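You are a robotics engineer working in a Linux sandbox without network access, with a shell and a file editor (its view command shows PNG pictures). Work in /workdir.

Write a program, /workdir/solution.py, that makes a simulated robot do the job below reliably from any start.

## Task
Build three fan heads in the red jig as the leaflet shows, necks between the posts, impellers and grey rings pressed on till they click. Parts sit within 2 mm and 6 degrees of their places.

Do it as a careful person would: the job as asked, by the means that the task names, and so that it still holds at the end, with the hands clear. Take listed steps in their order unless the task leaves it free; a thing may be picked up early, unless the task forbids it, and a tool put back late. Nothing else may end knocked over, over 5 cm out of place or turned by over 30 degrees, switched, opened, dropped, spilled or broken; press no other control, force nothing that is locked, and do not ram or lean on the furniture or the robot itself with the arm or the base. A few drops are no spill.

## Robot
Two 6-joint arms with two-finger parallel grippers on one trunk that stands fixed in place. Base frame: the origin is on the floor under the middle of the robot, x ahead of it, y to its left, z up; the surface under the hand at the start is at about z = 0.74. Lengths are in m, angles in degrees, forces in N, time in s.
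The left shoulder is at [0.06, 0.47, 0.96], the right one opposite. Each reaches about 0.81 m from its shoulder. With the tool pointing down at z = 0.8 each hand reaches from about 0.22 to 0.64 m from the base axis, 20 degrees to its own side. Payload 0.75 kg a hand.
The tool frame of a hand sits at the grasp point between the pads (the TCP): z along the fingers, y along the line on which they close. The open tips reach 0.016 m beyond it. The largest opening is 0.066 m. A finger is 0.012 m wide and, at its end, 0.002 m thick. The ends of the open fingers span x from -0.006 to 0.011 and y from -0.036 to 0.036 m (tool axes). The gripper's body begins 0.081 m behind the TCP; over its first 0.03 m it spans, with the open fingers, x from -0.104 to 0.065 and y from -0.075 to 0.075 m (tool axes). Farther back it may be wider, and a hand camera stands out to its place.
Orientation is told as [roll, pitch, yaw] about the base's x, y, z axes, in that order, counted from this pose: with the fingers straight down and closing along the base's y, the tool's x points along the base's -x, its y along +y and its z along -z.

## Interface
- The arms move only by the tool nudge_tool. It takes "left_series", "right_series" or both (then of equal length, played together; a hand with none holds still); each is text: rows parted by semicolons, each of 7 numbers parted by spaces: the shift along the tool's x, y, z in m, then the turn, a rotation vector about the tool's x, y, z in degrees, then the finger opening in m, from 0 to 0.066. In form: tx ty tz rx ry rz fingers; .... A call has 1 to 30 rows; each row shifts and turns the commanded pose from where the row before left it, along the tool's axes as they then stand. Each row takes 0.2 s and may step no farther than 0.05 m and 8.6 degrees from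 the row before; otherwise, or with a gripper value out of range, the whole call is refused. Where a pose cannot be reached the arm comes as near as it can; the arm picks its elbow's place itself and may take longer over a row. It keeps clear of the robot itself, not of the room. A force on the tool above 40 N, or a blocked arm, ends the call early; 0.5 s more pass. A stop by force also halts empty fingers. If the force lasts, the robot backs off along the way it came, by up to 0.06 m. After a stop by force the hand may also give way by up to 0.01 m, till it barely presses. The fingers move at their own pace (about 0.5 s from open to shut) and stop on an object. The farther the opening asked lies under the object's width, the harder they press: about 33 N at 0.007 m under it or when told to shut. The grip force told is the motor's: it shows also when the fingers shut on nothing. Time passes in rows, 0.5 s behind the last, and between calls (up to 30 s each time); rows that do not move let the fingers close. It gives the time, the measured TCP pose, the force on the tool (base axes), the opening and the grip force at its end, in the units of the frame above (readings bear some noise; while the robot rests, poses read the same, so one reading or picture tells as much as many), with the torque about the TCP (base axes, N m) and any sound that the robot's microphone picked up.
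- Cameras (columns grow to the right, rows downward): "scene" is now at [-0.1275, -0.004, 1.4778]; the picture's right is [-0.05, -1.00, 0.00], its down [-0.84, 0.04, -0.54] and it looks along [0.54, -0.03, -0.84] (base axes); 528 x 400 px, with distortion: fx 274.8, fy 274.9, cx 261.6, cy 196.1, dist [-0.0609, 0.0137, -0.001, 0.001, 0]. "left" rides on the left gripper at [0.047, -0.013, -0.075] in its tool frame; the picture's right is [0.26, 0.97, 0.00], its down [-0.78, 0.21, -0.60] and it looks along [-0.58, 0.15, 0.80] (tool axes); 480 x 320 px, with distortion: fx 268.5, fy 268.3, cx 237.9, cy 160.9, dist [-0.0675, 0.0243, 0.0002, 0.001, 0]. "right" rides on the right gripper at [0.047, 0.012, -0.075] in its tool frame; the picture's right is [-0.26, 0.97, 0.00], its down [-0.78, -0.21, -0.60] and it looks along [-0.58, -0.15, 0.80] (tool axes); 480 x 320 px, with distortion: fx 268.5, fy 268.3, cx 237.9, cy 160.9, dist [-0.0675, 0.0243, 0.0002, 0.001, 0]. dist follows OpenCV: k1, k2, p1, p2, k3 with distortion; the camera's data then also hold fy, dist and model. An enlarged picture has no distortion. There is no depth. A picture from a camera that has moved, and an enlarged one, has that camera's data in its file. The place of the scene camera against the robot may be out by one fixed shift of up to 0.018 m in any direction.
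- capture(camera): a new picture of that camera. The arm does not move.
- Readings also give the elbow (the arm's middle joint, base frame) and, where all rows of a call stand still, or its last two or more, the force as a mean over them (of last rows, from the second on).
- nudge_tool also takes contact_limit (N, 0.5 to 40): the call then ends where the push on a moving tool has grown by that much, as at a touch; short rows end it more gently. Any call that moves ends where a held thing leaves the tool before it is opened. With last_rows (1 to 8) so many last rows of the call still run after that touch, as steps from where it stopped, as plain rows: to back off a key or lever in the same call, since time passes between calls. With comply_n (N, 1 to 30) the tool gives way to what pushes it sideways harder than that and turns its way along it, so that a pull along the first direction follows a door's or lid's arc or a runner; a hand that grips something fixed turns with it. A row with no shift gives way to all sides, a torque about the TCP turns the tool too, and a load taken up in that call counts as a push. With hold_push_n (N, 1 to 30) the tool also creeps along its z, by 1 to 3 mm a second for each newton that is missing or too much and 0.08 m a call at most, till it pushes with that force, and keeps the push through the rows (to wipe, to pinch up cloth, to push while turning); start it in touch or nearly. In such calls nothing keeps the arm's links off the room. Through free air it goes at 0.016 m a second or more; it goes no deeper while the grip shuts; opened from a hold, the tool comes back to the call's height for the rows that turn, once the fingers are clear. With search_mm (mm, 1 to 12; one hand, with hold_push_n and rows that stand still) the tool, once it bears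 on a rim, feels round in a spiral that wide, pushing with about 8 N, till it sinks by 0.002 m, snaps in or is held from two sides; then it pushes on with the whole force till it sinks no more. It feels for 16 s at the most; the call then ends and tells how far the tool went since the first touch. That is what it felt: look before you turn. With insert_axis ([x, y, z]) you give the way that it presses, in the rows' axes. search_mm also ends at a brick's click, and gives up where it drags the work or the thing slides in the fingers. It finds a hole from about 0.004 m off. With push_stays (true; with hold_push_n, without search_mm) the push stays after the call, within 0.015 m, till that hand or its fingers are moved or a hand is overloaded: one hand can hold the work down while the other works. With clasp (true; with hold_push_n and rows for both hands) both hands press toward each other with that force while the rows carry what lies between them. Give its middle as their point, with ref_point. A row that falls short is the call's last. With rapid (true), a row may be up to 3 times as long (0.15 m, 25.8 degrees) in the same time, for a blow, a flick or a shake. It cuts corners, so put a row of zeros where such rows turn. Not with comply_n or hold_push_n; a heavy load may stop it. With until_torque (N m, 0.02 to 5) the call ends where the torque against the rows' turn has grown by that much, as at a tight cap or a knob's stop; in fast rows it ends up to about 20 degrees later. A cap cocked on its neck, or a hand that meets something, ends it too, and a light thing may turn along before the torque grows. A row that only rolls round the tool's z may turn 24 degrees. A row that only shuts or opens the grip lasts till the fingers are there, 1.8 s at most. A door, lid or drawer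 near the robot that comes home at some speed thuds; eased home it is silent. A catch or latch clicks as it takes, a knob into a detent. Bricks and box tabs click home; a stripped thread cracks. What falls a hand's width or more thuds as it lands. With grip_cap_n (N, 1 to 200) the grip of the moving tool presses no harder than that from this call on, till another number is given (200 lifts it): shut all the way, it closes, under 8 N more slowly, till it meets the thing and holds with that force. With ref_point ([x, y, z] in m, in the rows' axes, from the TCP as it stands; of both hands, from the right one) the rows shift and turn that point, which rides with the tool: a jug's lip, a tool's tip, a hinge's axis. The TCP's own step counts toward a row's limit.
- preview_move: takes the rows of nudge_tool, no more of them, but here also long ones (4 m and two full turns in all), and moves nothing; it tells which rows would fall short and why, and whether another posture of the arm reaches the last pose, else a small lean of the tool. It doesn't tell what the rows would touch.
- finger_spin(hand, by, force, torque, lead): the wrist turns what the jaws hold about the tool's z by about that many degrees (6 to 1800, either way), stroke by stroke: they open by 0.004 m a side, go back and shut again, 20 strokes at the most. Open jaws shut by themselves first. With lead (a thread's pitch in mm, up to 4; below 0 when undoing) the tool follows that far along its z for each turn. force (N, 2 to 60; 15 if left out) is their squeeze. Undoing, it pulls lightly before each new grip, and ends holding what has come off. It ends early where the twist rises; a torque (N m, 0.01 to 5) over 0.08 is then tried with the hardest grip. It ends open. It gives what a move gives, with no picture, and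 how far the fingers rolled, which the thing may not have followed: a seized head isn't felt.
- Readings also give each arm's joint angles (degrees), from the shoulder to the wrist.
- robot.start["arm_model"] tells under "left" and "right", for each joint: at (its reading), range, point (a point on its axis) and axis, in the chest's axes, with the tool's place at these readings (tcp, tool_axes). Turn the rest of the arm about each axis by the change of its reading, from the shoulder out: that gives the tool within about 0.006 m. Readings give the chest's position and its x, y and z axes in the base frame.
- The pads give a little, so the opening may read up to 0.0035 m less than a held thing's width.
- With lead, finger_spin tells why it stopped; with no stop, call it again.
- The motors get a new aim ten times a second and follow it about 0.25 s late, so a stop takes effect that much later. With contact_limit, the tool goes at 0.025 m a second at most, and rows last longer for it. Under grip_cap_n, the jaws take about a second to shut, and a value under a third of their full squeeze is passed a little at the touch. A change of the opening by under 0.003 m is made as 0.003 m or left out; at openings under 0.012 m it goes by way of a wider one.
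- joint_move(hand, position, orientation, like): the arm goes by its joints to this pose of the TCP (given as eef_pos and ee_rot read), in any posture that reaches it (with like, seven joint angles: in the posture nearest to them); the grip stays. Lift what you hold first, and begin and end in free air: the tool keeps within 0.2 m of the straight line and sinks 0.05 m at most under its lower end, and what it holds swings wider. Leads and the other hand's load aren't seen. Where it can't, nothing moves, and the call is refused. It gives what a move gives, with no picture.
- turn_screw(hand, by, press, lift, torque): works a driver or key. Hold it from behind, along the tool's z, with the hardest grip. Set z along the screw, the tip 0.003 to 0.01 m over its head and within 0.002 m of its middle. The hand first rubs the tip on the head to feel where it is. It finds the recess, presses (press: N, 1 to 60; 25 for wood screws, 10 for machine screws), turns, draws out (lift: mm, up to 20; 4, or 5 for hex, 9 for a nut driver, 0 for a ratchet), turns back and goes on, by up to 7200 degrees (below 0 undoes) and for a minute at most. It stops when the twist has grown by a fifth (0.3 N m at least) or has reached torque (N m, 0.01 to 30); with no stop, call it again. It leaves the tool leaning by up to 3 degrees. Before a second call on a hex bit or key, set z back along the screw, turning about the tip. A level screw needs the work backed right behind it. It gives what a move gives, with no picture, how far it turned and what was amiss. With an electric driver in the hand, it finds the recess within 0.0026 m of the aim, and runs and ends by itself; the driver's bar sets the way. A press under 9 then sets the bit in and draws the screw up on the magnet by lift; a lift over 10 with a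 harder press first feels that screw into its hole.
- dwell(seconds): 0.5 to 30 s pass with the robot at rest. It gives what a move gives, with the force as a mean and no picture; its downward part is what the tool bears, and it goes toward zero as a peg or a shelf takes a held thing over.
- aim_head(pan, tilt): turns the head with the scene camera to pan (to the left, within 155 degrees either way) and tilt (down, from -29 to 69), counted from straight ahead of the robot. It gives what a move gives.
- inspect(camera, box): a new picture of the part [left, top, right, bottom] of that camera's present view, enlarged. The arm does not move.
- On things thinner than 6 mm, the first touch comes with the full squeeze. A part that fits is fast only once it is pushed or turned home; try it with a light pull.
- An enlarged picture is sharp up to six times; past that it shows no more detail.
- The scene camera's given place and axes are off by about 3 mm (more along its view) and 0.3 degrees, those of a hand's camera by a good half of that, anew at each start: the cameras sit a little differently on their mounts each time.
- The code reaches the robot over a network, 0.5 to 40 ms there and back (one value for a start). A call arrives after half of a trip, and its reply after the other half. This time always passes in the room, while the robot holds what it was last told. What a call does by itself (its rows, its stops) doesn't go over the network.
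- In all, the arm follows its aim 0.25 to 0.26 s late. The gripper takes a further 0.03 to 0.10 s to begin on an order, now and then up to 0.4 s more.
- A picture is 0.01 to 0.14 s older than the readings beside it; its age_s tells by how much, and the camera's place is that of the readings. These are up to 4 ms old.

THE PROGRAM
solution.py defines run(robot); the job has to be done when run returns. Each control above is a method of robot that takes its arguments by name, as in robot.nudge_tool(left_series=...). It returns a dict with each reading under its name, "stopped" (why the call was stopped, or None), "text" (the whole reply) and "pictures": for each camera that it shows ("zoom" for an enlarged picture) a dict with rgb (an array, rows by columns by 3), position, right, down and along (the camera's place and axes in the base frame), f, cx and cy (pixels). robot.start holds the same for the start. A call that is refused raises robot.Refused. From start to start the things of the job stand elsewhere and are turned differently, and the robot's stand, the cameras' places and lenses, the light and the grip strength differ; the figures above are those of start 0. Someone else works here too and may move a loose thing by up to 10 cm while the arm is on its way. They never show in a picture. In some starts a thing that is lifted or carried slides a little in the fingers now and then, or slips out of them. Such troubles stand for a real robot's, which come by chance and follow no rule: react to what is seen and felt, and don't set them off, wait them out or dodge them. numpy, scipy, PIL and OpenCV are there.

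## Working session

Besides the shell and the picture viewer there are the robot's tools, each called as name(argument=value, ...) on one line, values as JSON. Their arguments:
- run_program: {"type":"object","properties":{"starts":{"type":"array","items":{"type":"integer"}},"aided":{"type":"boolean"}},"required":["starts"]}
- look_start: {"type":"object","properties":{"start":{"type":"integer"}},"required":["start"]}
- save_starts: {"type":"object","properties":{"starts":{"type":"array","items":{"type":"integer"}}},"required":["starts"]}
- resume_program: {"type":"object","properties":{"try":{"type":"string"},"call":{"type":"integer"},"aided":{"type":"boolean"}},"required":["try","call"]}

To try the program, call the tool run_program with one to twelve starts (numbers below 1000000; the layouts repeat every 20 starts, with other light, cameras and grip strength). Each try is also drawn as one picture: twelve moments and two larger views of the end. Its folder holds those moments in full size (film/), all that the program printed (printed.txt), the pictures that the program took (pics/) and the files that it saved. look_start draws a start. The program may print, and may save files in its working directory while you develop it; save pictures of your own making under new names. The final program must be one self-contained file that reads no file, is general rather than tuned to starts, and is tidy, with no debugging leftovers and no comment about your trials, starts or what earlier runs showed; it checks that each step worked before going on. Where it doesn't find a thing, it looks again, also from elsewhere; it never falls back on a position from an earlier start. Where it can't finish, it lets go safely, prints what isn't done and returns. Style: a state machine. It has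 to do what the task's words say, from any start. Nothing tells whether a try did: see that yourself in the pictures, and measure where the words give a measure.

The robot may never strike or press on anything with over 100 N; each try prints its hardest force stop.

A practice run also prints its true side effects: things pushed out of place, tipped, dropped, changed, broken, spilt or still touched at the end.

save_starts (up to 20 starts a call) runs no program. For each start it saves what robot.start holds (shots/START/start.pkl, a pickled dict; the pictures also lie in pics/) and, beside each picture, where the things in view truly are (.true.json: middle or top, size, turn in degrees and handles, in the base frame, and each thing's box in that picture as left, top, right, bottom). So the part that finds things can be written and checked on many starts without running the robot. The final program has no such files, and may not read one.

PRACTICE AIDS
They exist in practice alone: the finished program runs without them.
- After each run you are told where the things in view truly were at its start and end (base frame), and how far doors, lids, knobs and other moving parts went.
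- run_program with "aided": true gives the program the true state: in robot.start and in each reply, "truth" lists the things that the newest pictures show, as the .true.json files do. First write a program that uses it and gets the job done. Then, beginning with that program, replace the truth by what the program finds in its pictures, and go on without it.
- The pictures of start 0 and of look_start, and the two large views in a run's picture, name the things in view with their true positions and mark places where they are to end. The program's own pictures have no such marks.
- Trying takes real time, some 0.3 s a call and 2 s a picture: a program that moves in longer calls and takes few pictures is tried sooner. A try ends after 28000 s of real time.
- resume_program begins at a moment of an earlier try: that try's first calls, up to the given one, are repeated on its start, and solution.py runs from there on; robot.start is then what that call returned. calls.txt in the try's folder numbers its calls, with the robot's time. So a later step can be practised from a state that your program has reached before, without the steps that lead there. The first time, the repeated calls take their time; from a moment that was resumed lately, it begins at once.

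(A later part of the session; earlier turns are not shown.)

```bash
cd /workdir; cat src/a_geometry.py src/b_shapes.py
```

```text
import cv2
import numpy as np
from scipy.ndimage import gaussian_filter1d
from scipy.optimize import least_squares, lsq_linear
from scipy.spatial import ConvexHull
from scipy.spatial.transform import Rotation

UP = np.array([0.0, 0.0, 1.0])


# ---------------------------------------------------------------- geometry

def rotation(x=0.0, y=0.0, z=0.0):
    """Matrix of a rotation vector."""
    return cv2.Rodrigues(np.radians([x, y, z]))[0]


def wrapped(angle):
    return (angle + 180.0) % 360.0 - 180.0


def unit(v):
    return v / (np.linalg.norm(v, axis=-1, keepdims=True) + 1e-12)


class Pose:
    """A place and a turn; `a @ b` chains poses or carries points."""

    def __init__(self, p=(0, 0, 0), R=np.eye(3)):
        self.p, self.R = np.array(p, float), R

    def __matmul__(self, other):
        if isinstance(other, Pose):
            return Pose(self @ other.p, self.R @ other.R)
        return np.asarray(other, float) @ self.R.T + self.p

    def inverse(self):
        return Pose(-self.p @ self.R, self.R.T)

    def moved(self, step):
        """Shifted by step[:3] and turned about its own origin by step[3:], in the outer axes."""
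        return Pose(self.p + step[:3], rotation(*step[3:]) @ self.R)

    def raised(self, height):
        return Pose(self.p + height * UP, self.R)

    def step_to(self, other):
        turn = Rotation.from_matrix(other.R @ self.R.T).as_rotvec(degrees=True)
        return np.r_[other.p - self.p, turn]

    @property
    def tilt(self):
        return np.degrees(np.arccos(np.clip(self.R[2, 2], -1, 1)))

    @property
    def yaw(self):
        return np.degrees(np.arctan2(self.R[1, 0] - self.R[0, 1], self.R[0, 0] + self.R[1, 1]))


class Tube:
    """A solid ring about the z axis."""

    def __init__(self, inner, outer, bottom, top):
        self.inner, self.outer, self.bottom, self.top = inner or -99.0, outer, bottom, top

    def distance(self, points):
        r, z = np.hypot(points[..., 0], points[..., 1]), points[..., 2]
        return np.maximum(np.maximum(r - self.outer, self.inner - r), np.maximum(z - self.top, self.bottom - z))

    def blocks(self, eye, points, margin):
        """Which sight lines from the points to the eye pass through the solid, grown by margin."""
        ray = eye - points + 1e-9
        ends = (np.array([[self.bottom - margin], [self.top + margin]]) - points[:, 2]) / ray[:, 2]
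        first, last = np.clip(np.sort(ends, axis=0), 0, 1)
        nearest = -(points[:, :2] * ray[:, :2]).sum(1) / (ray[:, :2] ** 2).sum(1)
        r = [np.hypot(*(points[:, :2] + t[:, None] * ray[:, :2]).T)
             for t in (np.clip(nearest, first, last), first, last)]
        return (last > first) & (r[0] < self.outer + margin) & (np.maximum(r[1], r[2]) > self.inner - margin)


class Hull:
    """The convex solid round some corners."""

    def __init__(self, corners):
        planes = np.unique(ConvexHull(corners).equations.round(6), axis=0)
        self.normals, self.offsets = planes[:, :3], planes[:, 3]

    def distance(self, points):
        return (points @ self.normals.T + self.offsets).max(-1)

    def blocks(self, eye, points, margin):
        outside = points @ self.normals.T + self.offsets - margin
        rate = (eye - points) @ self.normals.T + 1e-9
        crossing = -outside / rate
        first = np.where(rate < 0, crossing, 0).max(1).clip(0)
        return first < np.where(rate > 0, crossing, 1).min(1).clip(None, 1)


def box(xs, ys, zs):
    return Hull([(x, y, z) for x in xs for y in ys for z in zs])


# An edge is a table with a row for each sample point.  CONTRAST is the change of colour on crossing
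# it to the left of its direction (zero: any change).  It shows only to an eye toward which FACE
# points by a cosine of LEAST or more.
POINT, TANGENT, CONTRAST, FACE, LEAST = slice(0, 3), slice(3, 6), slice(6, 9), slice(9, 12), 12
BRIGHT, RED, BLUE, ANY = unit(np.array([[1.0, 1, 1], [1, -1, 0], [-1, 0, 1], [0, 0, 0]]))


def curve(points, contrast, wall=0, least=0.1):
    """An edge through the points.  With wall=1 (-1) the wall on its right (left) must face the eye."""
    points = np.asarray(points, float)
    tangents = unit(np.gradient(points, axis=0))
    face = wall * np.cross(tangents, UP) if wall else np.tile(UP, (len(points), 1))
    return np.c_[points, tangents, np.tile(contrast, (len(points), 1)), face, np.full(len(points), least)]


def circle(r, z, contrast, at=(0, 0), **sight):
    angles = np.linspace(0, 2 * np.pi, int(24 + 2.4 * r), endpoint=False)
    return curve(np.c_[at[0] + r * np.cos(angles), at[1] + r * np.sin(angles), z + 0 * angles], contrast, **sight)


def line(a, b, contrast, spacing=2.5, **sight):
    count = max(3, int(np.linalg.norm(np.subtract(a, b)) / spacing))
    return curve(np.linspace(a, b, count + 2)[1:-1], contrast, **sight)


def carried(edges, pose):
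    edges = edges.copy()
    edges[:, POINT] = pose @ edges[:, POINT]
    edges[:, TANGENT] = edges[:, TANGENT] @ pose.R.T
    edges[:, FACE] = edges[:, FACE] @ pose.R.T
    return edges


class Shape:
    """Solids, which hide things and stand in the way, and the edges by which the shape is seen."""

    def __init__(self, solids, edges):
        self.solids, self.edges = solids, np.vstack(edges)

    def distance(self, pose, points):
        local = pose.inverse() @ points
        return np.min([solid.distance(local) for solid in self.solids], axis=0)

    def hides(self, pose, eye, points, margin):
        back = pose.inverse()
        eye, points = back @ eye, back @ points
        return np.any([solid.blocks(eye, points, margin) for solid in self.solids], axis=0)


# ---------------------------------------------------------------- the things
# The world's origin is the middle seat of the jig, on the plate; x runs away from the posts.
# A part's origin is the middle of its foot.

JIG_HEIGHT = 748.0
MAT, TRAY, POST_HEIGHT = -8.0, -4.0, 36.5
SEATS = [Pose((0, y, 0)) for y in (95, 0, -95)]


def jig_shape():
    solids, edges = [box((-61.85, 45.15), (-145.1, 145.1), (MAT, 0))], []
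    corners = np.array([(45.15, -145.1, 0), (45.15, 145.1, 0), (-61.85, 145.1, 0), (-61.85, -145.1, 0)])
    for a, b in zip(corners, np.roll(corners, -1, axis=0)):
        edges += [line(a, b, RED, 4, wall=-1, least=0.02), line(a - 8.3 * UP, b - 8.3 * UP, RED, 4, wall=1)]
    edges += [circle(5.0, 1.4, -RED, (x, y)) for x in (34.2, -47.8) for y in (-47.55, 47.55)]
    for seat in SEATS:
        y = seat.p[1]
        edges += [circle(33.5, 3.95, BRIGHT, (0, y), wall=1, least=0.25)[::2],
                  circle(29.15, 3.0, -BRIGHT, (0, y), wall=-1, least=0.25)[::2]]
        solids += [box((-52, -36), (y + side * 9.5, y + side * 15.5), (0, POST_HEIGHT)) for side in (-1, 1)]
    return Shape(solids, edges)


def blade_edges():
    u = np.linspace(0.1, 0.9, 8)
    bow = u * (1 - u)
    lower = 8 + 13 * u, -54.9 + 8.3 * u - 14.4 * bow, 1.85 - 0.3 * u
    rim = 21 - 0.2 * u + 6.5 * bow, -46.6 * (1 - u), 1.6 + 9.3 * u
    upper = 20.8 - 12.8 * u, -19.7 * u - 15.5 * bow, 10.9 - 0.4 * u
    return [curve(np.c_[r * np.cos(np.radians(a + turn)), r * np.sin(np.radians(a + turn)), z], -BRIGHT, least=least)
            for turn in np.arange(7) * 360 / 7 for (r, a, z), least in ((lower, 0.85), (rim, 0.1), (upper, 0.85))]


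def finger_edge(side, opening, back, front, outer):
    """A point of a finger's front or rear edge, inside or outside, that far back from its tip."""
    x = 8.3 + 0.19 * back if front else -1.4 - 0.36 * back
    y = min(2.7 + 0.48 * back, 27.5) if outer else 0.1 * back
    return np.array([x, side * (opening / 2 + y), 16 - back])


def gripper_shape(opening):
    solids, edges = [], []
    for side in (-1, 1):
        corners = [finger_edge(side, opening, back, front, outer)
                   for back in (0, 52, 70) for front in (0, 1) for outer in (0, 1)]
        bulge = [finger_edge(side, opening, back, 1, outer) + (10, 0, 0) for back in (62, 80) for outer in (0, 1)]
        solids += [Hull(corners), Hull(corners[4:] + bulge)]
        for a, b, spacing in (((0, 1, 1), (30, 1, 1), 1.5), ((0, 0, 0), (0, 1, 0), 1), ((45, 0, 0), (0, 0, 0), 2)):
            edges.append(line(finger_edge(side, opening, *a), finger_edge(side, opening, *b),
                              side * BRIGHT, spacing, least=-1))
    return Shape(solids, edges)


def gripper_skin(opening):
    """Points on those faces of the gripper that can meet something."""
    points = [np.linspace(finger_edge(side, opening, back, 0, outer), finger_edge(side, opening, back, 1, outer), 5)
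              for side in (-1, 1) for outer in (0, 1) for back in np.arange(0, 8.1, 0.6) ** 2]
    points += [np.linspace((x, -y, z), (x, y, z), y // 3)
               for x, y, z in ((-104, 22, -94), (-114, 22, -120), (-85, 22, -100), (-25, 75, -73), (-45, 15, -85))]
    return np.vstack(points)


class Kind:
    """One kind of part.

    grip: radius and height at which the fingertips take it.  seated: the height of its foot in the
    finished head.  mouth: the height of its foot where it begins to engage.  period: the angle after
    which it looks the same, 0 if it is round.
    """

    def __init__(self, name, solids, edges, grip, seated, mouth, period=0, clicks=False):
        self.name, self.shape, self.period, self.clicks = name, Shape(solids, edges), period, clicks
        self.grip_radius, self.grip_height = grip
        self.seated, self.mouth = seated, mouth
        self.radius = max(solid.outer for solid in solids if isinstance(solid, Tube))
        self.height = max(solid.top for solid in solids if isinstance(solid, Tube))
        self.opening = min(66.0, 2 * self.grip_radius + 12)

    def turned(self, pose):
        """The pose in all the turns that look different."""
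        return [pose.moved([0, 0, 0, 0, 0, yaw]) for yaw in np.arange(0, self.period, 6.5)]


JIG = jig_shape()
GRILLE = Kind("rear grille", [Tube(23.4, 28, 0, 12), Tube(23.4, 25.1, 12, 17), Tube(9.2, 12, 0, 11.3)],
              [circle(28.05, 11.9, BRIGHT), circle(25.2, 17, BRIGHT), circle(23.45, 17, -BRIGHT),
               circle(12, 11.9, BRIGHT), circle(9.2, 11.3, -BRIGHT)],
              grip=(28, 8.5), seated=0, mouth=4)
MOTOR = Kind("motor", [Tube(0, 9, 0, 19.4), Tube(0, 1.5, 20, 28)],
             [circle(8.4, 20, ANY), circle(9, 19.4, ANY), circle(3.6, 21, -BLUE), circle(0.7, 29, ANY)[::2],
              circle(9, 3.5, BRIGHT, wall=1, least=0.2), circle(9, 0.7, -BRIGHT, wall=1, least=0.2)],
             grip=(9, 14), seated=3, mouth=12)
IMPELLER = Kind("impeller", [Tube(0, 7.9, 0, 15), Tube(0, 22, 0, 1.7)], [circle(7.9, 15, ANY)] + blade_edges(),
                grip=(8, 13.3), seated=24.5, mouth=32, period=360 / 7, clicks=True)
BARREL = Kind("barrel", [Tube(23.35, 28.5, 5.5, 31), Tube(25.55, 28.5, 0, 35.6), box((-50.5, -28), (-9, 9), (10, 26))],
              [circle(28.6, 36, BRIGHT), circle(25.55, 35.6, -BRIGHT), circle(23.35, 30.9, -BRIGHT),
               circle(23.35, 5.5, -BRIGHT)[::2], line((-28, 9, 26), (-44, 9, 26), BRIGHT, 1),
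               line((-44, -9, 26), (-28, -9, 26), BRIGHT, 1)],
              grip=(28.5, 28), seated=12, mouth=17, period=360)
CARRIER = Kind("circuit board carrier", [Tube(23.15, 25, 0, 7.9), Tube(0, 16.5, 0, 15.2)],
               [circle(25, 7.9, BRIGHT), circle(23.15, 7.9, -BRIGHT), circle(16.5, 16, BRIGHT),
                circle(15.15, 16, -BRIGHT)],
               grip=(16.5, 12.5), seated=43, mouth=48)
RING = Kind("grey ring", [Tube(21.85, 28.45, 5.2, 11.4), Tube(25.5, 28.45, 0, 11.8)],
            [circle(28.45, 12, BRIGHT), circle(21.85, 11.4, -BRIGHT), circle(21.85, 5.2, ANY)[::2]],
            grip=(28.4, 7.5), seated=48, mouth=51, clicks=True)
LEAFLET_ORDER = (GRILLE, MOTOR, IMPELLER, BARREL, CARRIER, RING)
SITS_ON = {MOTOR: GRILLE, IMPELLER: MOTOR, BARREL: GRILLE, CARRIER: BARREL, RING: BARREL}
```

```bash
cd /workdir; cat src/c_vision.py
```

```text
# ---------------------------------------------------------------- vision

class Picture:
    """A picture with its lens and the pose of its camera in the world."""

    def __init__(self, data, camera):
        self.rgb = data["rgb"].astype(np.float32)
        self.size = np.array(self.rgb.shape[1::-1])
        self.focal = np.array([data["f"], data.get("fy", data["f"])])
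        self.centre = np.array([data["cx"], data["cy"]])
        self.distortion = data.get("dist", np.zeros(5))
        self.camera = camera

    def project(self, points):
        local = (np.asarray(points, float) - self.camera.p) @ self.camera.R
        x, y = (np.clip(local[..., i] / np.maximum(local[..., 2], 1.0), -1.5, 1.5) for i in (0, 1))
        k1, k2, p1, p2 = self.distortion[:4]
        r2 = x * x + y * y
        gain = 1 + k1 * r2 + k2 * r2 * r2
        return self.centre + self.focal * np.stack([x * gain + 2 * p1 * x * y + p2 * (r2 + 2 * x * x),
                                                    y * gain + 2 * p2 * x * y + p1 * (r2 + 2 * y * y)], -1)

    def contains(self, pixels, border=4):
        return ((pixels > border) & (pixels < self.size - 1 - border)).all(-1)

    def scale(self, point):
        """Pixels to a millimetre at that point."""
        return self.focal[0] / max((point - self.camera.p) @ self.camera.R[:, 2], 1.0)

    def trace(self, edges, pose):
        """Pixels of the edge samples, and the directions to their left."""
        pixels = self.project(pose @ edges[:, POINT])
        along = unit(self.project(pose @ (edges[:, POINT] + 0.01 * edges[:, TANGENT])) - pixels)
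        return pixels, along[:, ::-1] * [1, -1]

    def visible(self, shape, pose, others=()):
        """The samples of the shape's edges that nothing known hides from this camera."""
        edges, eye = carried(shape.edges, pose), self.camera.p
        points = edges[:, POINT]
        seen = (unit(eye - points) * edges[:, FACE]).sum(1) > edges[:, LEAST]
        seen &= self.contains(self.project(points))
        for other, where, margin in [(shape, pose, -0.3)] + [(*thing, 1.0) for thing in others]:
            if other.solids and seen.any():
                seen[seen] = ~other.hides(where, eye, points[seen], margin)
        return shape.edges[seen]

    def find_edges(self, pixels, normals, contrast, reach):
        """Offset along each normal to the likeliest edge of the expected contrast, and its strength."""
        steps = np.arange(-reach - 3, reach + 3.1, 0.5)
        lines = pixels[:, None] + steps[:, None] * normals[:, None]
        sideways = normals[:, None, ::-1] * [1, -1]
        colours = np.mean([sample(self.rgb, lines + k * sideways) for k in (-1.3, 0, 1.3)], axis=0)
        response = answer(2 * gaussian_filter1d(colours, 1.5, axis=1, order=1), contrast[:, None])
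        before, here, after = response[:, :-2], response[:, 1:-1], response[:, 2:]
        steps = steps[1:-1]
        merit = here * (here >= before) * (here > after) * (np.abs(steps) <= reach) * np.exp(-(steps / reach) ** 2)
        best = np.arange(len(pixels)), merit.argmax(1)
        bend = np.minimum(before[best] - 2 * here[best] + after[best], -1e-6)
        offsets = steps[best[1]] + np.clip(0.25 * (before[best] - after[best]) / bend, -0.5, 0.5)
        return offsets, here[best] * (merit[best] > 0) * self.contains(pixels, 2)

    def slopes(self, stride):
        """How the colours change across and down the picture, blurred to suit steps of that many pixels."""
        blurred = cv2.GaussianBlur(self.rgb, (0, 0), 0.6 + 0.5 * stride)
        slopes = np.stack([cv2.Sobel(blurred, -1, 1, 0), cv2.Sobel(blurred, -1, 0, 1)], -1) * stride / 8
        slopes[[0, -1]] = slopes[:, [0, -1]] = 0
        return slopes

    def score(self, slopes, pixels, normals, contrast):
        """For each row of pixels, how well they lie on edges with these normals and contrasts."""
        u, v = np.clip(np.rint(pixels).astype(int), 0, self.size - 1).transpose(2, 0, 1)
        response = answer(np.einsum("snck,nk->snc", slopes[v, u], normals), contrast)
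        return (response / (np.abs(response) + 10)).mean(1)

    def search(self, edges, poses, radius):
        """The best of the poses, with the shift in the picture, up to radius, that lays its edges on the picture's."""
        stride = max(1.0, radius / 20)
        slopes = self.slopes(stride)
        shifts = np.mgrid[-radius:radius + 0.1:stride, -radius:radius + 0.1:stride].reshape(2, -1).T
        edges = edges[::max(1, len(edges) // 150)]
        results = []
        for pose in poses:
            pixels, normals = self.trace(edges, pose)
            scores = self.score(slopes, pixels + shifts[:, None], normals, edges[:, CONTRAST])
            results.append((scores.max(), pose, shifts[scores.argmax()]))
        return max(results, key=lambda result: result[0])[1:]

    def plain(self, places):
        """Which places have no edge near them."""
        edgy = np.linalg.norm(self.slopes(2.0), axis=(2, 3)) > 12
        near = cv2.distanceTransform(np.uint8(~edgy), cv2.DIST_L2, 3)
        return sample(near, self.project(places)[:, None])[:, 0] > 28 * self.scale(places.mean(0))

    def scan(self, shape, yaws, places, apart):
        """The best few poses for an upright shape among all the places."""
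        slopes, scores = self.slopes(1.5), []
        for yaw in yaws:
            pose = Pose(places.mean(0), rotation(z=yaw))
            edges = self.visible(shape, pose)
            edges = edges[::max(1, len(edges) // 60)]
            points, normals = edges[:, POINT] @ pose.R.T, self.trace(edges, pose)[1]
            scores.append(np.concatenate([self.score(slopes, self.project(some[:, None] + points), normals, edges[:, CONTRAST])
                                          for some in np.array_split(places, 1 + len(places) // 500)]))
        poses, yaws, scores = [], np.array(yaws)[np.argmax(scores, 0)], np.max(scores, 0)
        while len(poses) < 6 and scores.max() > 0.15:
            best = scores.argmax()
            poses.append(Pose(places[best], rotation(z=yaws[best])))
            scores[np.linalg.norm(places - places[best], axis=1) < apart] = 0
        return poses


def grid(xs, ys, z, step):
    x, y = np.mgrid[xs[0]:xs[1]:step, ys[0]:ys[1]:step].reshape(2, -1)
    return np.c_[x, y, np.full(len(x), z)]


def given_camera(data):
    """The pose that the robot tells for a picture's camera, in its base frame."""
    return Pose(1000 * np.array(data["position"]),
                Rotation.from_matrix(np.c_[data["right"], data["down"], data["along"]]).as_matrix())


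def sample(image, pixels):
    return cv2.remap(image, pixels.astype(np.float32), None, cv2.INTER_LINEAR, borderMode=cv2.BORDER_REPLICATE)


def answer(slopes, contrast):
    """How strongly slopes of colour show the expected contrast."""
    return np.where(contrast.any(-1), (slopes * contrast).sum(-1), np.linalg.norm(slopes, axis=-1))


class Fit:
    """The pose that lays a shape's edges on those in a picture.

    doubt: how far the guess may be out (three shifts, three turns about the world's axes).
    radius: how far to search round the guess, and round each of the other starts.
    slack: how far an edge may still lie from its place after that search.
    match: the share of the edge samples in view that lie on an edge of the picture.
    """

    def __init__(self, picture, shape, guess, doubt, others=(), radius=0.0, starts=(), slack=1.3):
        self.picture, self.guess, self.doubt = picture, guess, np.array(doubt, float)
        self.pose, self.match, self.count = guess, 0.0, 0
        edges = picture.visible(shape, guess, others)
        if len(edges) < 12:
            return
        scale = picture.scale(guess.p)
        if radius:
            self.pose, shift = picture.search(edges, [guess, *starts], radius * scale)
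            pixels, normals = picture.trace(edges, self.pose)
            self.adjust(edges, pixels + shift, normals, np.ones(len(edges)), 20.0)
        for reach in np.geomspace(max(2.5, slack * scale), max(1.5, 0.5 * scale), 3 if slack < 2 else 7):
            edges = picture.visible(shape, self.pose, others)
            if len(edges) < 12:
                return
            pixels, normals = picture.trace(edges, self.pose)
            offsets, strength = picture.find_edges(pixels, normals, edges[:, CONTRAST], reach)
            misses = self.adjust(edges, pixels + offsets[:, None] * normals, normals,
                                 np.clip(strength / 3 - 0.3, 0, 1.5), reach / 4)
        self.edges, self.count = edges, len(edges)
        self.agrees = (np.abs(misses) < max(0.7, 0.2 * scale)) & (strength > 2)
        self.match = self.agrees.mean()

    def adjust(self, edges, targets, normals, weights, spread):
        """Robust Gauss-Newton steps toward the found edges; returns the misses in pixels."""
        def misses(pose):
            return ((self.picture.project(pose @ edges[:, POINT]) - targets) * normals).sum(1)

        for _ in range(4):
            miss = misses(self.pose)
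            slopes = np.transpose([misses(self.pose.moved(step)) - miss for step in 1e-3 * np.eye(6)]) / 1e-3
            weighted = slopes.T * weights / (1 + (miss / spread) ** 2)
            self.firmness = weighted @ slopes
            pull = weighted @ miss + self.guess.step_to(self.pose) / self.doubt ** 2
            self.pose = self.pose.moved(-np.linalg.solve(self.firmness + np.diag(self.doubt ** -2.0), pull))
        return misses(self.pose)
```

```bash
cd /workdir; cat src/d_arm.py src/e_bench.py
```

```text
# ---------------------------------------------------------------- the arms

FINGERS_DOWN = np.diag([-1.0, 1.0, -1.0])
STIFFNESS = np.array([0.75, 3.0, 3.0, 0.18, 0.65, 0.18])  # N m to a degree


class Stopped(Exception):
    """The robot ended a move early."""


def leaning(heading, tilt):
    """Tool axes with the fingers pointing down and toward the heading, the camera on top."""
    return rotation(z=heading) @ rotation(y=-tilt) @ FINGERS_DOWN @ rotation(z=180)


class Arm:
    """One arm: where its tool truly is, and how to get it elsewhere on soft, sticky joints."""

    def __init__(self, robot, name):
        self.robot, self.name = robot, name
        self.side = 1 if name == "left" else -1
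        self.shoulder = np.array([60.0, 470.0 * self.side, 960.0])
        place = np.array([47.0, -12.45 * self.side, -75.0])
        along = unit(np.array([0, 0, -9.6]) - place)
        right = unit(np.cross(along, UP))
        self.mount = Pose(place, np.c_[right, np.cross(along, right), along])
        self.base, self.offsets, self.drift = Pose(), np.zeros(6), Pose()
        self.home = self.backward(Pose((300, 470 * self.side, 1000), leaning(30 * self.side, 10)))
        self.trim = np.zeros(6)
        self.read(robot.start)
        self.command, self.opening, self.in_step = self.joints.copy(), 66.0, False

    # -- kinematics

    def forward(self, q):
        upper = rotation(z=q[0]) @ rotation(y=q[1])
        fore = upper @ rotation(y=q[2])
        R = fore @ rotation(z=q[3]) @ rotation(y=q[4]) @ rotation(z=q[5])
        return Pose(self.shoulder + upper @ (60, 0, 300) + fore @ (0, 0, 300) + R @ (0, 0, 199.8), R)

    def backward(self, pose):
        wrist = pose @ (0, 0, -199.8) - self.shoulder
        upper, crook = np.hypot(60, 300), np.arctan2(60, 300)
        bend = np.arccos(np.clip((wrist @ wrist - upper ** 2 - 300 ** 2) / (2 * upper * 300), -1, 1))
        lift = np.arctan2(np.hypot(*wrist[:2]), wrist[2]) - np.arctan2(300 * np.sin(bend), upper + 300 * np.cos(bend))
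        q = np.degrees([np.arctan2(wrist[1], wrist[0]), lift - crook, bend + crook])
        M = (rotation(z=q[0]) @ rotation(y=q[1] + q[2])).T @ pose.R
        return np.r_[q, np.degrees([np.arctan2(M[1, 2], M[0, 2]), np.arccos(np.clip(M[2, 2], -1, 1)),
                                    np.arctan2(M[2, 1], -M[2, 0])])]

    def tool_at(self, q):
        return self.drift @ self.base @ self.forward(q + self.offsets)

    def joints_for(self, tool):
        return self.backward((self.drift @ self.base).inverse() @ tool) - self.offsets

    @property
    def tool(self):
        return self.tool_at(self.joints)

    def jacobian(self, frame):
        """How a frame that rides on the tool shifts and turns with each joint."""
        here = self.tool @ frame
        return np.transpose([here.step_to(self.tool_at(self.joints + step) @ frame) for step in 0.01 * np.eye(6)]) / 0.01

    def reaches(self, tool):
        q = self.joints_for(tool)
        return 32 < q[2] < 155 and 10 < q[4] < 120 and abs(q[5]) < 170

    def bearing(self, point):
        """The heading from the shoulder to a point."""
        x, y, _ = point - self.base @ self.shoulder
        return np.degrees(np.arctan2(y, x))

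    def calibrate(self, sightings):
        """Fits the base's place and the joints' zeros to pairs of joint readings and true camera poses."""
        base = self.base

        def misses(x):
            self.base, self.offsets = base.moved(x[:6]), x[6:]
            return np.concatenate([x / [20, 20, 2, 0.1, 0.1, 0.5, 1, 1, 1, 1.5, 1.5, 1.5]] + [
                camera.step_to(self.tool_at(q) @ self.mount) / [0.4, 0.4, 0.4, 0.12, 0.12, 0.12] for q, camera in sightings])

        self.drift = Pose()
        misses(least_squares(misses, np.r_[np.zeros(6), self.offsets], loss="soft_l1", f_scale=2).x)

    # -- talking to the robot

    def picture(self):
        return Picture(self.robot.capture(camera=self.name)["pictures"][self.name], self.tool @ self.mount)

    def read(self, reply):
        R = Rotation.from_euler("xyz", reply[self.name + "_ee_rot"], degrees=True).as_matrix() @ FINGERS_DOWN
        self.joints = self.backward(Pose(1000 * np.array(reply[self.name + "_eef_pos"]), R))
        self.width = 1000 * reply[self.name + "_width"]
        self.force = np.array(reply.get(self.name + "_mean force", reply[self.name + "_wrist_force"]))
        self.reply = reply

    def jump(self, q):
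        """Commands the joints outright, which also puts our record of the command in step with the robot's."""
        pose = self.forward(q)
        angles = Rotation.from_matrix(pose.R @ FINGERS_DOWN).as_euler("xyz", degrees=True)
        like = [-self.side * q[0], q[1], 0.0, q[2], -self.side * q[3], q[4], -self.side * q[5]]
        self.read(self.robot.joint_move(hand=self.name, position=(pose.p / 1000).tolist(),
                                        orientation=angles.tolist(), like=[float(angle) for angle in like]))
        self.command, self.in_step = q.copy(), not self.reply["stopped"]

    def drive(self, *path, opening=None, rest=0, pace=45.0, **options):
        """Commands the joints along straight legs, at pace mm a row."""
        self.opening = self.opening if opening is None else opening
        rows, q, pose = [], self.command, self.forward(self.command)
        for goal in path:
            spans = [self.forward(q + (goal - q) * u) for u in np.linspace(0, 1, 9)]
            steps = np.array([a.step_to(b) for a, b in zip(spans, spans[1:])])
            count = max(np.linalg.norm(steps[:, :3], axis=1).max() / pace, np.linalg.norm(steps[:, 3:], axis=1).max() / 8)
            for u in np.linspace(0, 1, int(8 * count) + 2)[1:]:
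                after = self.forward(q + (goal - q) * u)
                rows.append(Pose().step_to(pose.inverse() @ after))
                pose = after
            q = goal
        rows += [np.zeros(6)] * rest
        for first in range(0, len(rows), 30):
            series = "; ".join(" ".join("%.7f" % v for v in (*row[:3] / 1000, *row[3:], self.opening / 1000))
                               for row in rows[first:first + 30])
            self.read(self.robot.nudge_tool(**{self.name + "_series": series}, **options))
            if self.reply["stopped"]:
                self.command, self.in_step = self.joints.copy(), False
                raise Stopped(self.reply["stopped"])
        self.command = q.copy()

    # -- moving in spite of sag and friction

    def lag(self, q, change):
        """How far the joints come to rest from their command, having moved by that change."""
        load = np.linalg.norm((self.forward(q).p - self.shoulder)[:2]) / 620
        sag = np.array([0, 1.3 * load, 0.6, 0, 0.1, 0])
        play = np.array([0.25, 0.8 * load, 0.38, 0.12, 0.15, 0.3])
        return sag - play * np.clip(change / [0.08, 0.1, 0.15, 0.15, 0.15, 0.2], -1, 1)

    def go(self, *tools, **options):
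        """Moves the tool through the poses."""
        joints = [self.joints] + [self.joints_for(tool) for tool in tools]
        self.drive(*[q - self.lag(q, q - before) + self.trim for before, q in zip(joints, joints[1:])], **options)

    def error(self, frame, goal):
        return (self.tool @ frame).step_to(goal)

    def step(self, frame, goal, push=0.0, **options):
        """One short move of a frame that rides on the tool, sparing the joints that would stick; push bears down."""
        slopes, weights = self.jacobian(frame), 1 / np.array([0.3, 0.3, 1, 0.5, 0.5, 2])
        matrix = np.vstack([slopes * weights[:, None], np.diag([1, 1, 1, 1, 1, 0.3])])
        wanted = np.r_[self.error(frame, goal) * weights, np.zeros(6)]
        change = np.linalg.lstsq(matrix, wanted, rcond=None)[0]
        if -0.7 < change[1] < 0:
            matrix[7, 1] = 1e3
            change = np.linalg.lstsq(matrix, wanted, rcond=None)[0]
        q = self.joints + change
        bend = -push * np.degrees(slopes[2] / 1000) / STIFFNESS
        self.drive(q - self.lag(q, change + bend) + self.trim + bend, **options)
        return q - self.joints

    def steer(self, frame, goal, level, height, tries=6):
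        """Steps through free air till the frame is within those distances of the goal."""
        for attempt in range(tries + 1):
            error = self.error(frame, goal)
            if np.hypot(*error[:2]) < level and abs(error[2]) < height:
                return True
            if attempt < tries:
                self.trim += 0.3 * np.clip(self.step(frame, goal), -0.3, 0.3)
        return False


# ---------------------------------------------------------------- the bench

def apart(a, b):
    """Level distance between two points."""
    return np.linalg.norm(np.subtract(a, b)[..., :2], axis=-1)


class Part:
    """A part: loose while it has no seat, and done once it is checked to be home."""

    def __init__(self, kind, pose):
        self.kind, self.pose, self.seat, self.done = kind, pose, None, False

    @property
    def thing(self):
        return self.kind.shape, self.pose


class Bench:
    """What stands on the bench, as the scene camera and the hands have seen it."""

    def __init__(self, robot):
        self.robot, self.parts, self.free_places = robot, [], np.zeros((0, 3))
        self.wide = self.camera = self.base = None

    def things(self, near, but=None, within=150):
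        """Shapes and poses of the jig and of the parts near a point."""
        return [(JIG, Pose())] + [part.thing for part in self.parts
                                  if part is not but and apart(part.pose.p, near) < within]

    def tallest(self, but=None):
        return max([POST_HEIGHT] + [part.pose.p[2] + part.kind.height for part in self.parts if part is not but])

    def zoom(self, corners):
        """An enlarged picture that holds the corners, with its camera's pose in the base frame."""
        pixels, size = self.wide.project(corners), self.wide.size
        middle, half = (pixels.min(0) + pixels.max(0)) / 2, size / 2 * (np.ptp(pixels, axis=0) / size).max()
        middle = np.clip(middle, half, size - half)
        frame = [int(v) for v in np.r_[middle - half, middle + half]]
        data = self.robot.inspect(camera="scene", box=frame)["pictures"]["zoom"]
        return Picture(data, given_camera(data))

    def find_jig(self, pan, tilt):
        """Aims the head and places the scene camera and the robot's base in the world."""
        self.robot.aim_head(pan=pan, tilt=tilt)
        data = self.robot.capture(camera="scene")["pictures"]["scene"]
        self.wide = Picture(data, given_camera(data))
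        for guess in self.wide.scan(JIG, range(-24, 25, 8), grid((330, 760), (-260, 260), JIG_HEIGHT, 5), 60)[:3]:
            picture = self.zoom(guess @ [(x, y, 0) for x in (-100, 100) for y in (-200, 200)])
            fit = Fit(picture, JIG, guess, [20, 20, 10, 0.2, 0.2, 8], radius=10, slack=6)
            if fit.match > 0.55:
                self.camera = fit.pose.inverse() @ picture.camera
                self.base = Pose(np.r_[fit.pose.p[:2], JIG_HEIGHT], rotation(z=fit.pose.yaw)).inverse()
                return True
        return False

    def survey(self):
        """Finds the loose parts anew, and the places where there is room to stand one."""
        sightings, free = [], []
        for x in (260, 520):
            for y in range(-660, 400, 240):
                picture = self.zoom([(x + dx, y + dy, JIG_HEIGHT) for dx in (-40, 320) for dy in (-40, 280)])
                picture.camera = self.camera
                places = self.base @ grid((x, x + 260), (y, y + 240), JIG_HEIGHT + TRAY, 2.5)
                plain = picture.plain(places)
                free.append(places[plain])
                if not plain.all():
                    sightings += self.sight_parts(picture, places[~plain])
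        self.free_places = np.vstack(free)
        self.parts = [part for part in self.parts if part.seat is not None]
        for match, kind, pose in sorted(sightings, key=lambda sighting: -sighting[0]):
            wanted = sum(part.kind is kind for part in self.parts) < len(SEATS)
            if wanted and all(apart(pose.p, part.pose.p) > kind.radius + part.kind.radius - 8 for part in self.parts):
                self.parts.append(Part(kind, pose))

    def sight_parts(self, picture, places):
        for kind in LEAFLET_ORDER:
            for guess in picture.scan(kind.shape, [0, 13, 26, 39] if kind is IMPELLER else [0], places, 25):
                fit = Fit(picture, kind.shape, guess, [5, 5, 1.5, 0.3, 0.3, 10], radius=3, starts=kind.turned(guess))
                if fit.match > 0.55:
                    yield fit.match, kind, fit.pose

    def free_spot(self, part):
        """A clear place between the arms to stand a part on."""
        places = self.free_places
        for place in places[np.argsort(apart(places, self.base @ (345, 0, 0)))[:6000:15]]:
            clear = (apart(places, place) < 30).sum() > 0.97 * np.pi * (30 / 2.5) ** 2
            if clear and all(apart(other.pose.p, place) > 100 for other in self.parts if other is not part):
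                return Pose((*place[:2], MAT))
        return None

    def in_seat(self, seat, kind):
        return next((part for part in self.parts if part.seat == seat and part.kind is kind), None)
```

```bash
cd /workdir; cat src/f_plan.py src/g_job.py; cat dev/log.py dev/x5.py dev/mk.sh
```

```text
# ---------------------------------------------------------------- planning

GRIP_POINT = np.array([1.0, 0.0, 15.0])


def holding(kind, pose, heading, tilt):
    """The tool's pose when it holds a part that stands there."""
    R = leaning(heading + (pose.yaw if kind is BARREL else 0), tilt)
    return Pose(pose @ (0, 0, kind.grip_height) - R @ GRIP_POINT, R)


def holds(arm, kind, pose, things):
    """The ways for an arm to hold a part there, as cost and heading, under what has to stay the same in a carry."""
    skin = np.vstack([gripper_skin(kind.opening), gripper_skin(2 * kind.grip_radius)])
    ways = {}
    for tilt in (24, 30, 36, 41):
        for heading in range(-100, 101, 4):
            tool = holding(kind, pose, heading, tilt)
            if not (arm.reaches(tool) and arm.reaches(Pose((*tool.p[:2], 115), tool.R))):
                continue
            q = arm.joints_for(tool)
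            cost = abs(tilt - 30) / 6 + ((abs(q[5]) - 145) / 50) ** 2 + max(0, 55 - q[2]) ** 2 / 150
            if cost > 9:
                continue
            points = tool @ skin
            margins = 0.12 * np.linalg.norm(points - tool @ GRIP_POINT, axis=1).clip(10, 120)
            gaps = [shape.distance(where, points) for shape, where in things] + [points[:, 2] - min(pose.p[2], TRAY)]
            room = (gaps / margins).min()
            key = tilt, q[5] > 0, heading if kind is BARREL else 0
            if room > 0.8:
                ways[key] = min(ways.get(key, (np.inf,)), (cost + 3 / room, heading))
    return ways


class Carry:
    """How one arm takes a part to a goal: its seat, or a place where the other arm takes over."""

    def __init__(self, arm, part, goal, seat, starts, ends):
        self.arm, self.part, self.goal, self.seat, self.cost = arm, part, goal, seat, np.inf
        for key in starts.keys() & ends.keys():
            cost = starts[key][0] + ends[key][0]
            if cost < self.cost:
                self.cost, self.tilt, self.first_heading, self.last_heading = cost, key[0], starts[key][1], ends[key][1]

    @property
    def first_tool(self):
        return holding(self.part.kind, self.part.pose, self.first_heading, self.tilt)

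    @property
    def last_tool(self):
        return holding(self.part.kind, self.goal, self.last_heading, self.tilt)


def plan_carry(bench, arms, part, seat):
    """The best next carry to bring a part to a seat, or None."""
    def ways(pose):
        return [holds(arm, part.kind, pose, bench.things(pose.p, part, 210)) for arm in arms]

    goal = SEATS[seat].raised(part.kind.seated)
    starts, ends = ways(part.pose), ways(goal)
    best = min((Carry(arm, part, goal, seat, *pair) for arm, *pair in zip(arms, starts, ends)), key=lambda c: c.cost)
    spot = bench.free_spot(part) if best.cost > 8 else None
    if spot is not None:
        middles = ways(spot)
        for first in range(len(arms)):
            carry = Carry(arms[first], part, spot, None, starts[first], middles[first])
            carry.cost += 3 + min(Carry(arm, part, goal, seat, *pair).cost for arm, *pair in zip(arms, middles, ends))
            best = min(best, carry, key=lambda c: c.cost)
    return best if np.isfinite(best.cost) else None


# ---------------------------------------------------------------- the job

class Job:
    """The state machine.  Each state is a method that does one step, checks it and returns the next state."""

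    def __init__(self, robot):
        self.robot, self.bench = robot, Bench(robot)
        self.arms = [Arm(robot, name) for name in ("left", "right")]
        self.arm = self.carry = self.part = self.held = None

    def run(self):
        state = self.begin
        while state:
            state = state()

    # -- looking

    def gripper(self):
        return gripper_shape(self.arm.width), self.arm.tool

    def sight(self, picture, part, doubt, radius, turned=False):
        others = self.bench.things(part.pose.p, part, 110) + [self.gripper()]
        return Fit(picture, part.kind.shape, part.pose, doubt, others, radius, part.kind.turned(part.pose) if turned else ())

    def register(self, picture):
        """Corrects the arm's idea of its place by the jig and what is built in it."""
        arm, bench = self.arm, self.bench
        things = [self.gripper()] + [part.thing for part in bench.parts if part is self.part or part.seat is not None]
        things += [(JIG, Pose())]
        fixed = [(JIG, Pose())] + [part.thing for part in bench.parts if part.done]
        edges = [carried(picture.visible(shape, pose, [thing for thing in things if thing[1] is not pose and
                                                       (shape is JIG or thing[0] is JIG or apart(thing[1].p, pose.p) < 130)]), pose)
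                 for shape, pose in fixed]
        fit = Fit(picture, Shape([], edges), Pose(), [1.5, 1.5, 1.5, 0.4, 0.4, 0.4], radius=3)
        if fit.match > 0.5:
            arm.drift = fit.pose.inverse() @ arm.drift
            picture.camera = arm.tool @ arm.mount
        return fit

    def check_hold(self, picture):
        """Measures how the part sits in the fingers."""
        self.part.pose = self.arm.tool @ self.held
        fit = self.sight(picture, self.part, [1.5, 1.5, 1.5, 3, 3, 3], 3)
        if fit.match > 0.4:
            self.part.pose, self.held = fit.pose, self.arm.tool.inverse() @ fit.pose
        return fit

    # -- moving

    def cruising(self, tool):
        """The tool's pose straight above, where it and what it holds clear everything."""
        lowest = self.part.kind.grip_height + 14 if self.held else 22
        return Pose((*tool.p[:2], max(tool.p[2], self.bench.tallest(self.part if self.held else None) + lowest + 18)), tool.R)

    def travel(self, tool, **options):
        arm = self.arm
        arm.go(self.cruising(arm.tool), self.cruising(tool), tool, rest=1, **options)

    def park(self, arm):
        if arm.tool.p[2] < 200:
            arm.go(Pose((*arm.tool.p[:2], max(arm.tool.p[2], 110)), arm.tool.R))
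            arm.drive(arm.home, opening=66.0)

    # -- states

    def begin(self):
        for arm in self.arms:
            arm.jump(arm.home)
        if not any(self.bench.find_jig(pan, tilt) for pan, tilt in ((0, 45), (12, 40), (-12, 52))):
            return None
        for self.arm in self.arms:
            self.arm.base = self.bench.base
            self.calibrate()
            self.park(self.arm)
        return self.survey

    def calibrate(self):
        arm, sightings, mounts = self.arm, [], []
        for y, back, height, turn, tilt, opening in ((95, 40, 130, 25, 40, 66), (0, 140, 140, 45, 50, 66), (95, 0, 80, 15, 30, 45),
                                                     (48, 60, 100, 55, 38, 45), (95, 60, 110, -25, 40, 66), (48, 20, 80, -18, 30, 55)):
            above = np.array([0, y * arm.side, height])
            bearing = arm.bearing(above)
            views = (Pose(above - rotation(z=bearing)[:, 0] * distance, leaning(bearing + arm.side * turn, tilt))
                     for distance in range(back, 300, 5))
            view = next(filter(arm.reaches, views), None)
            if view is None:
                continue
            arm.go(view, opening=opening, rest=2)
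            picture = arm.picture()
            jig = Fit(picture, JIG, Pose(), [25, 25, 15, 4, 4, 4], [self.gripper()], 12 if sightings else 40, slack=4 if sightings else 8)
            fingers = Fit(picture, *self.gripper(), [1.5, 1.5, 1.5, 0.2, 0.2, 0.2], radius=3)
            if fingers.match > 0.6:
                mounts.append(arm.mount.step_to(fingers.pose.inverse() @ picture.camera))
            if jig.match > 0.7:
                sightings.append((arm.joints, jig.pose.inverse() @ picture.camera))
                arm.calibrate(sightings)
        arm.mount = arm.mount.moved(np.median(mounts, axis=0))
        arm.calibrate(sightings)

    def survey(self):
        for arm in self.arms:
            self.park(arm)
        self.bench.survey()
        return self.choose

    def choose(self):
        bench = self.bench
        todo = [(kind, seat) for kind in LEAFLET_ORDER for seat in range(len(SEATS)) if not bench.in_seat(seat, kind)]
        if not todo:
            return self.finish
        kind, seat = todo[0]
        loose = sorted((part for part in bench.parts if part.kind is kind and part.seat is None),
                       key=lambda part: (part is not self.part, apart(part.pose.p, SEATS[seat].p)))
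        self.carry = next(filter(None, (plan_carry(bench, self.arms, part, seat) for part in loose)), None)
        if self.carry is None:
            return self.finish
        self.arm, self.part = self.carry.arm, self.carry.part
        for arm in self.arms:
            if arm is not self.arm:
                self.park(arm)
        return self.approach

    def approach(self):
        arm, part, kind = self.arm, self.part, self.part.kind
        arm.drift, arm.trim = Pose(), np.zeros(6)
        self.travel(self.carry.first_tool.raised(45), opening=66.0)
        fit = self.sight(arm.picture(), part, [8, 8, 4, 0.5, 0.5, 10], 16, True)
        if fit.match < 0.5:
            return self.survey
        part.pose = fit.pose
        return self.grasp

    def grasp(self):
        arm, part, kind = self.arm, self.part, self.part.kind
        tip = Pose(GRIP_POINT)
        clear = kind.height - kind.grip_height + 9
        arm.go(self.carry.first_tool.raised(clear), opening=kind.opening, rest=1)
        fit = self.sight(arm.picture(), part, [2, 2, 2, 0.5, 0.5, 3], 4)
        if fit.match < 0.4:
            return self.survey
        part.pose = fit.pose
        goal = self.carry.first_tool @ tip
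        arm.steer(tip, goal.raised(clear), 1.5, 4)
        arm.steer(tip, goal.raised(1.5), 2.0, 2.5)
        arm.steer(tip, goal, 1.3, 0.7, 10)
        note('grip', e=arm.error(tip, goal))
        arm.drive(opening=0.0, rest=3)
        self.held = arm.tool.inverse() @ part.pose
        note('width', w=arm.width)
        arm.go(arm.tool.raised(25), rest=1)
        before = self.held
        self.check_hold(arm.picture())
        note('held', d=(arm.tool @ before).step_to(arm.tool @ self.held), w=arm.width)
        return self.put_down if self.carry.seat is None else self.insert

    def put_down(self):
        arm, part, goal = self.arm, self.part, self.carry.goal
        self.travel(self.carry.last_tool.raised(14))
        self.check_hold(arm.picture())
        goal = Pose(part.pose.p * (1, 1, 0) + goal.p * UP, rotation(z=part.pose.yaw))
        arm.step(self.held, goal.raised(3))
        arm.step(self.held, goal, push=3)
        part.pose = arm.tool @ self.held
        note('down', p=part.pose.p, tilt=part.pose.tilt)
        self.release()
        return self.choose

    def release(self):
        arm, part = self.arm, self.part
        arm.drive(opening=part.kind.opening, rest=2)
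        self.held = None
        arm.go(arm.tool.raised(15), arm.tool.raised(35), rest=1)
        part.pose = Pose(part.pose.p, rotation(z=part.pose.yaw))

    def insert(self):
        arm, part, kind, seat = self.arm, self.part, self.part.kind, self.carry.seat
        below = self.bench.in_seat(seat, SITS_ON.get(kind))
        centre = (below.pose @ (0, 0, below.kind.height) if below else SEATS[seat].p) * (1, 1, 0)
        entry = 41 if kind is BARREL else kind.mouth
        tool = self.carry.last_tool
        yaw = 0 if kind is BARREL else (tool @ self.held).yaw

        def at(height):
            return Pose(centre + height * UP, rotation(z=yaw))

        arm.drift = Pose()
        self.travel(at(entry + 22) @ self.held.inverse())
        for height in (entry + 5, kind.mouth + 3):
            picture = arm.picture()
            self.check_hold(picture)
            self.register(picture)
            arm.steer(self.held, at(height), 1.0, 1.5)
        for attempt in range(6):
            arm.step(self.held, at(max(kind.seated, (arm.tool @ self.held).p[2] - 7)), push=2, rest=1)
            picture = arm.picture()
            self.check_hold(picture)
            self.register(picture)
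            note('in', e=at(kind.seated).step_to(arm.tool @ self.held), f=arm.force)
            if (arm.tool @ self.held).p[2] < kind.seated + 0.7:
                break
        for push in (4, 8, 12, 16, 20) if kind.clicks else (5, 10):
            arm.step(self.held, Pose(centre + (arm.tool @ self.held).p[2] * UP, rotation(z=yaw)), push=push, rest=2)
            note('stiff', dq=arm.command - arm.joints, f=arm.force, m=np.array(arm.reply[arm.name + '_torque']), q=arm.joints, J=arm.jacobian(Pose()))
            picture = arm.picture()
            self.check_hold(picture)
            self.register(picture)
            note('push', push=push, e=at(kind.seated).step_to(arm.tool @ self.held), f=arm.force)
        arm.step(self.held, arm.tool @ self.held, push=1)
        part.pose = arm.tool @ self.held
        self.release()
        arm.drive(opening=66.0, rest=2)
        picture = arm.picture()
        self.register(picture)
        fit = self.sight(picture, part, [2, 2, 3, 1, 1, 5], 4)
        part.pose, part.seat, part.done = fit.pose, seat, True
        note('seated', e=at(kind.seated).step_to(part.pose), m=fit.match)
        return self.choose

    def finish(self):
        for arm in self.arms:
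            self.park(arm)
        return None


import pickle, time, traceback, sys
np.set_printoptions(linewidth=200, suppress=True, precision=1, legacy='1.25')
LOG = []; TXT = []; NOW = {'t': 0, 'n': 0}
def plain(v):
    if isinstance(v, Pose): return ('Pose', v.p, v.R)
    if isinstance(v, (list, tuple)): return [plain(x) for x in v]
    return v
class Logged:
    def __init__(s, r): s.r = r; s.start = r.start; s.Refused = r.Refused; LOG.append(('start', {}, r.start))
    def __getattr__(s, n):
        def f(**k):
            o = getattr(s.r, n)(**k); NOW['n'] += 1; NOW['t'] = o.get('t', NOW['t'])
            c = dict(o); c['n'] = NOW['n']
            if o.get('pictures'):
                c['pictures'] = {a: dict(b, rgb=cv2.imencode('.png', b['rgb'])[1]) for a, b in o['pictures'].items()}
            LOG.append((n, k, c))
            extra = [l for l in o['text'].split('\n') if n not in ('capture', 'inspect') and not l.startswith(('t:', 'left_', 'right_', 'left joints', 'right joints', 'chest', 'head pan'))]
            if extra or o.get('stopped'): say('  !!', n, o.get('stopped'), extra)
            return o
        return f
def say(*a): TXT.append('%4d %5.0f ' % (NOW['n'], NOW['t']) + ' '.join(str(x) for x in a))
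def note(tag, **k):
    LOG.append(('note', tag, k))
    if tag != 'stiff': say('   ', tag, *['%s=%s' % (a, round(b, 2) if isinstance(b, float) else b) for a, b in k.items()])
_fit = Fit.__init__
def _logged_fit(s, picture, shape, guess, doubt, others=(), *a, **k):
    _fit(s, picture, shape, guess, doubt, others, *a, **k)
    if picture.size[0] == 528 and NOW.get('state') in ('survey', 'begin'): return
    names = {id(K.shape): K.name for K in LEAFLET_ORDER}; names[id(JIG)] = 'jig'
    nm = names.get(id(shape), 'built' if not shape.solids else 'fingers')
    LOG.append(('fit', nm, dict(n=NOW['n'], camera=plain(picture.camera), guess=plain(guess), pose=plain(s.pose), match=s.match, count=s.count, doubt=doubt, a=plain(a), k={x: plain(y) for x, y in k.items()},
        others=[(names.get(id(o), 'fingers'), plain(p)) for o, p in others], edges=s.edges.astype(np.float32) if s.count else None, agrees=s.agrees if s.count else None)))
    say('      fit', nm, '%.2f/%d' % (s.match, s.count), guess.step_to(s.pose))
Fit.__init__ = _logged_fit
def save():
    open('log.txt', 'w').write('\n'.join(TXT) + '\n'); pickle.dump(LOG, open('log.pkl', 'wb'))
def traced(name):
    f = getattr(Job, name)
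    def g(s, *a, **k):
        NOW['state'] = name; c = s.carry
        say(name, *((s.arm.name, s.part.kind.name, s.part.pose.p, 'seat', c.seat, 't%d h%d/%d' % (c.tilt, c.first_heading, c.last_heading)) if name == 'approach' else ()))
        return f(s, *a, **k)
    g.__name__ = name; setattr(Job, name, g)
for n in 'begin survey approach grasp put_down insert finish'.split(): traced(n)
def run(robot):
    t=time.time()
    try: Job(Logged(robot)).run()
    except Exception: traceback.print_exc(file=sys.stdout)
    save(); print('real',time.time()-t,'cpu',time.process_time())
#!/bin/sh
cd /workdir; cat src/[a-m]_*.py dev/log.py "$@" > solution.py
```

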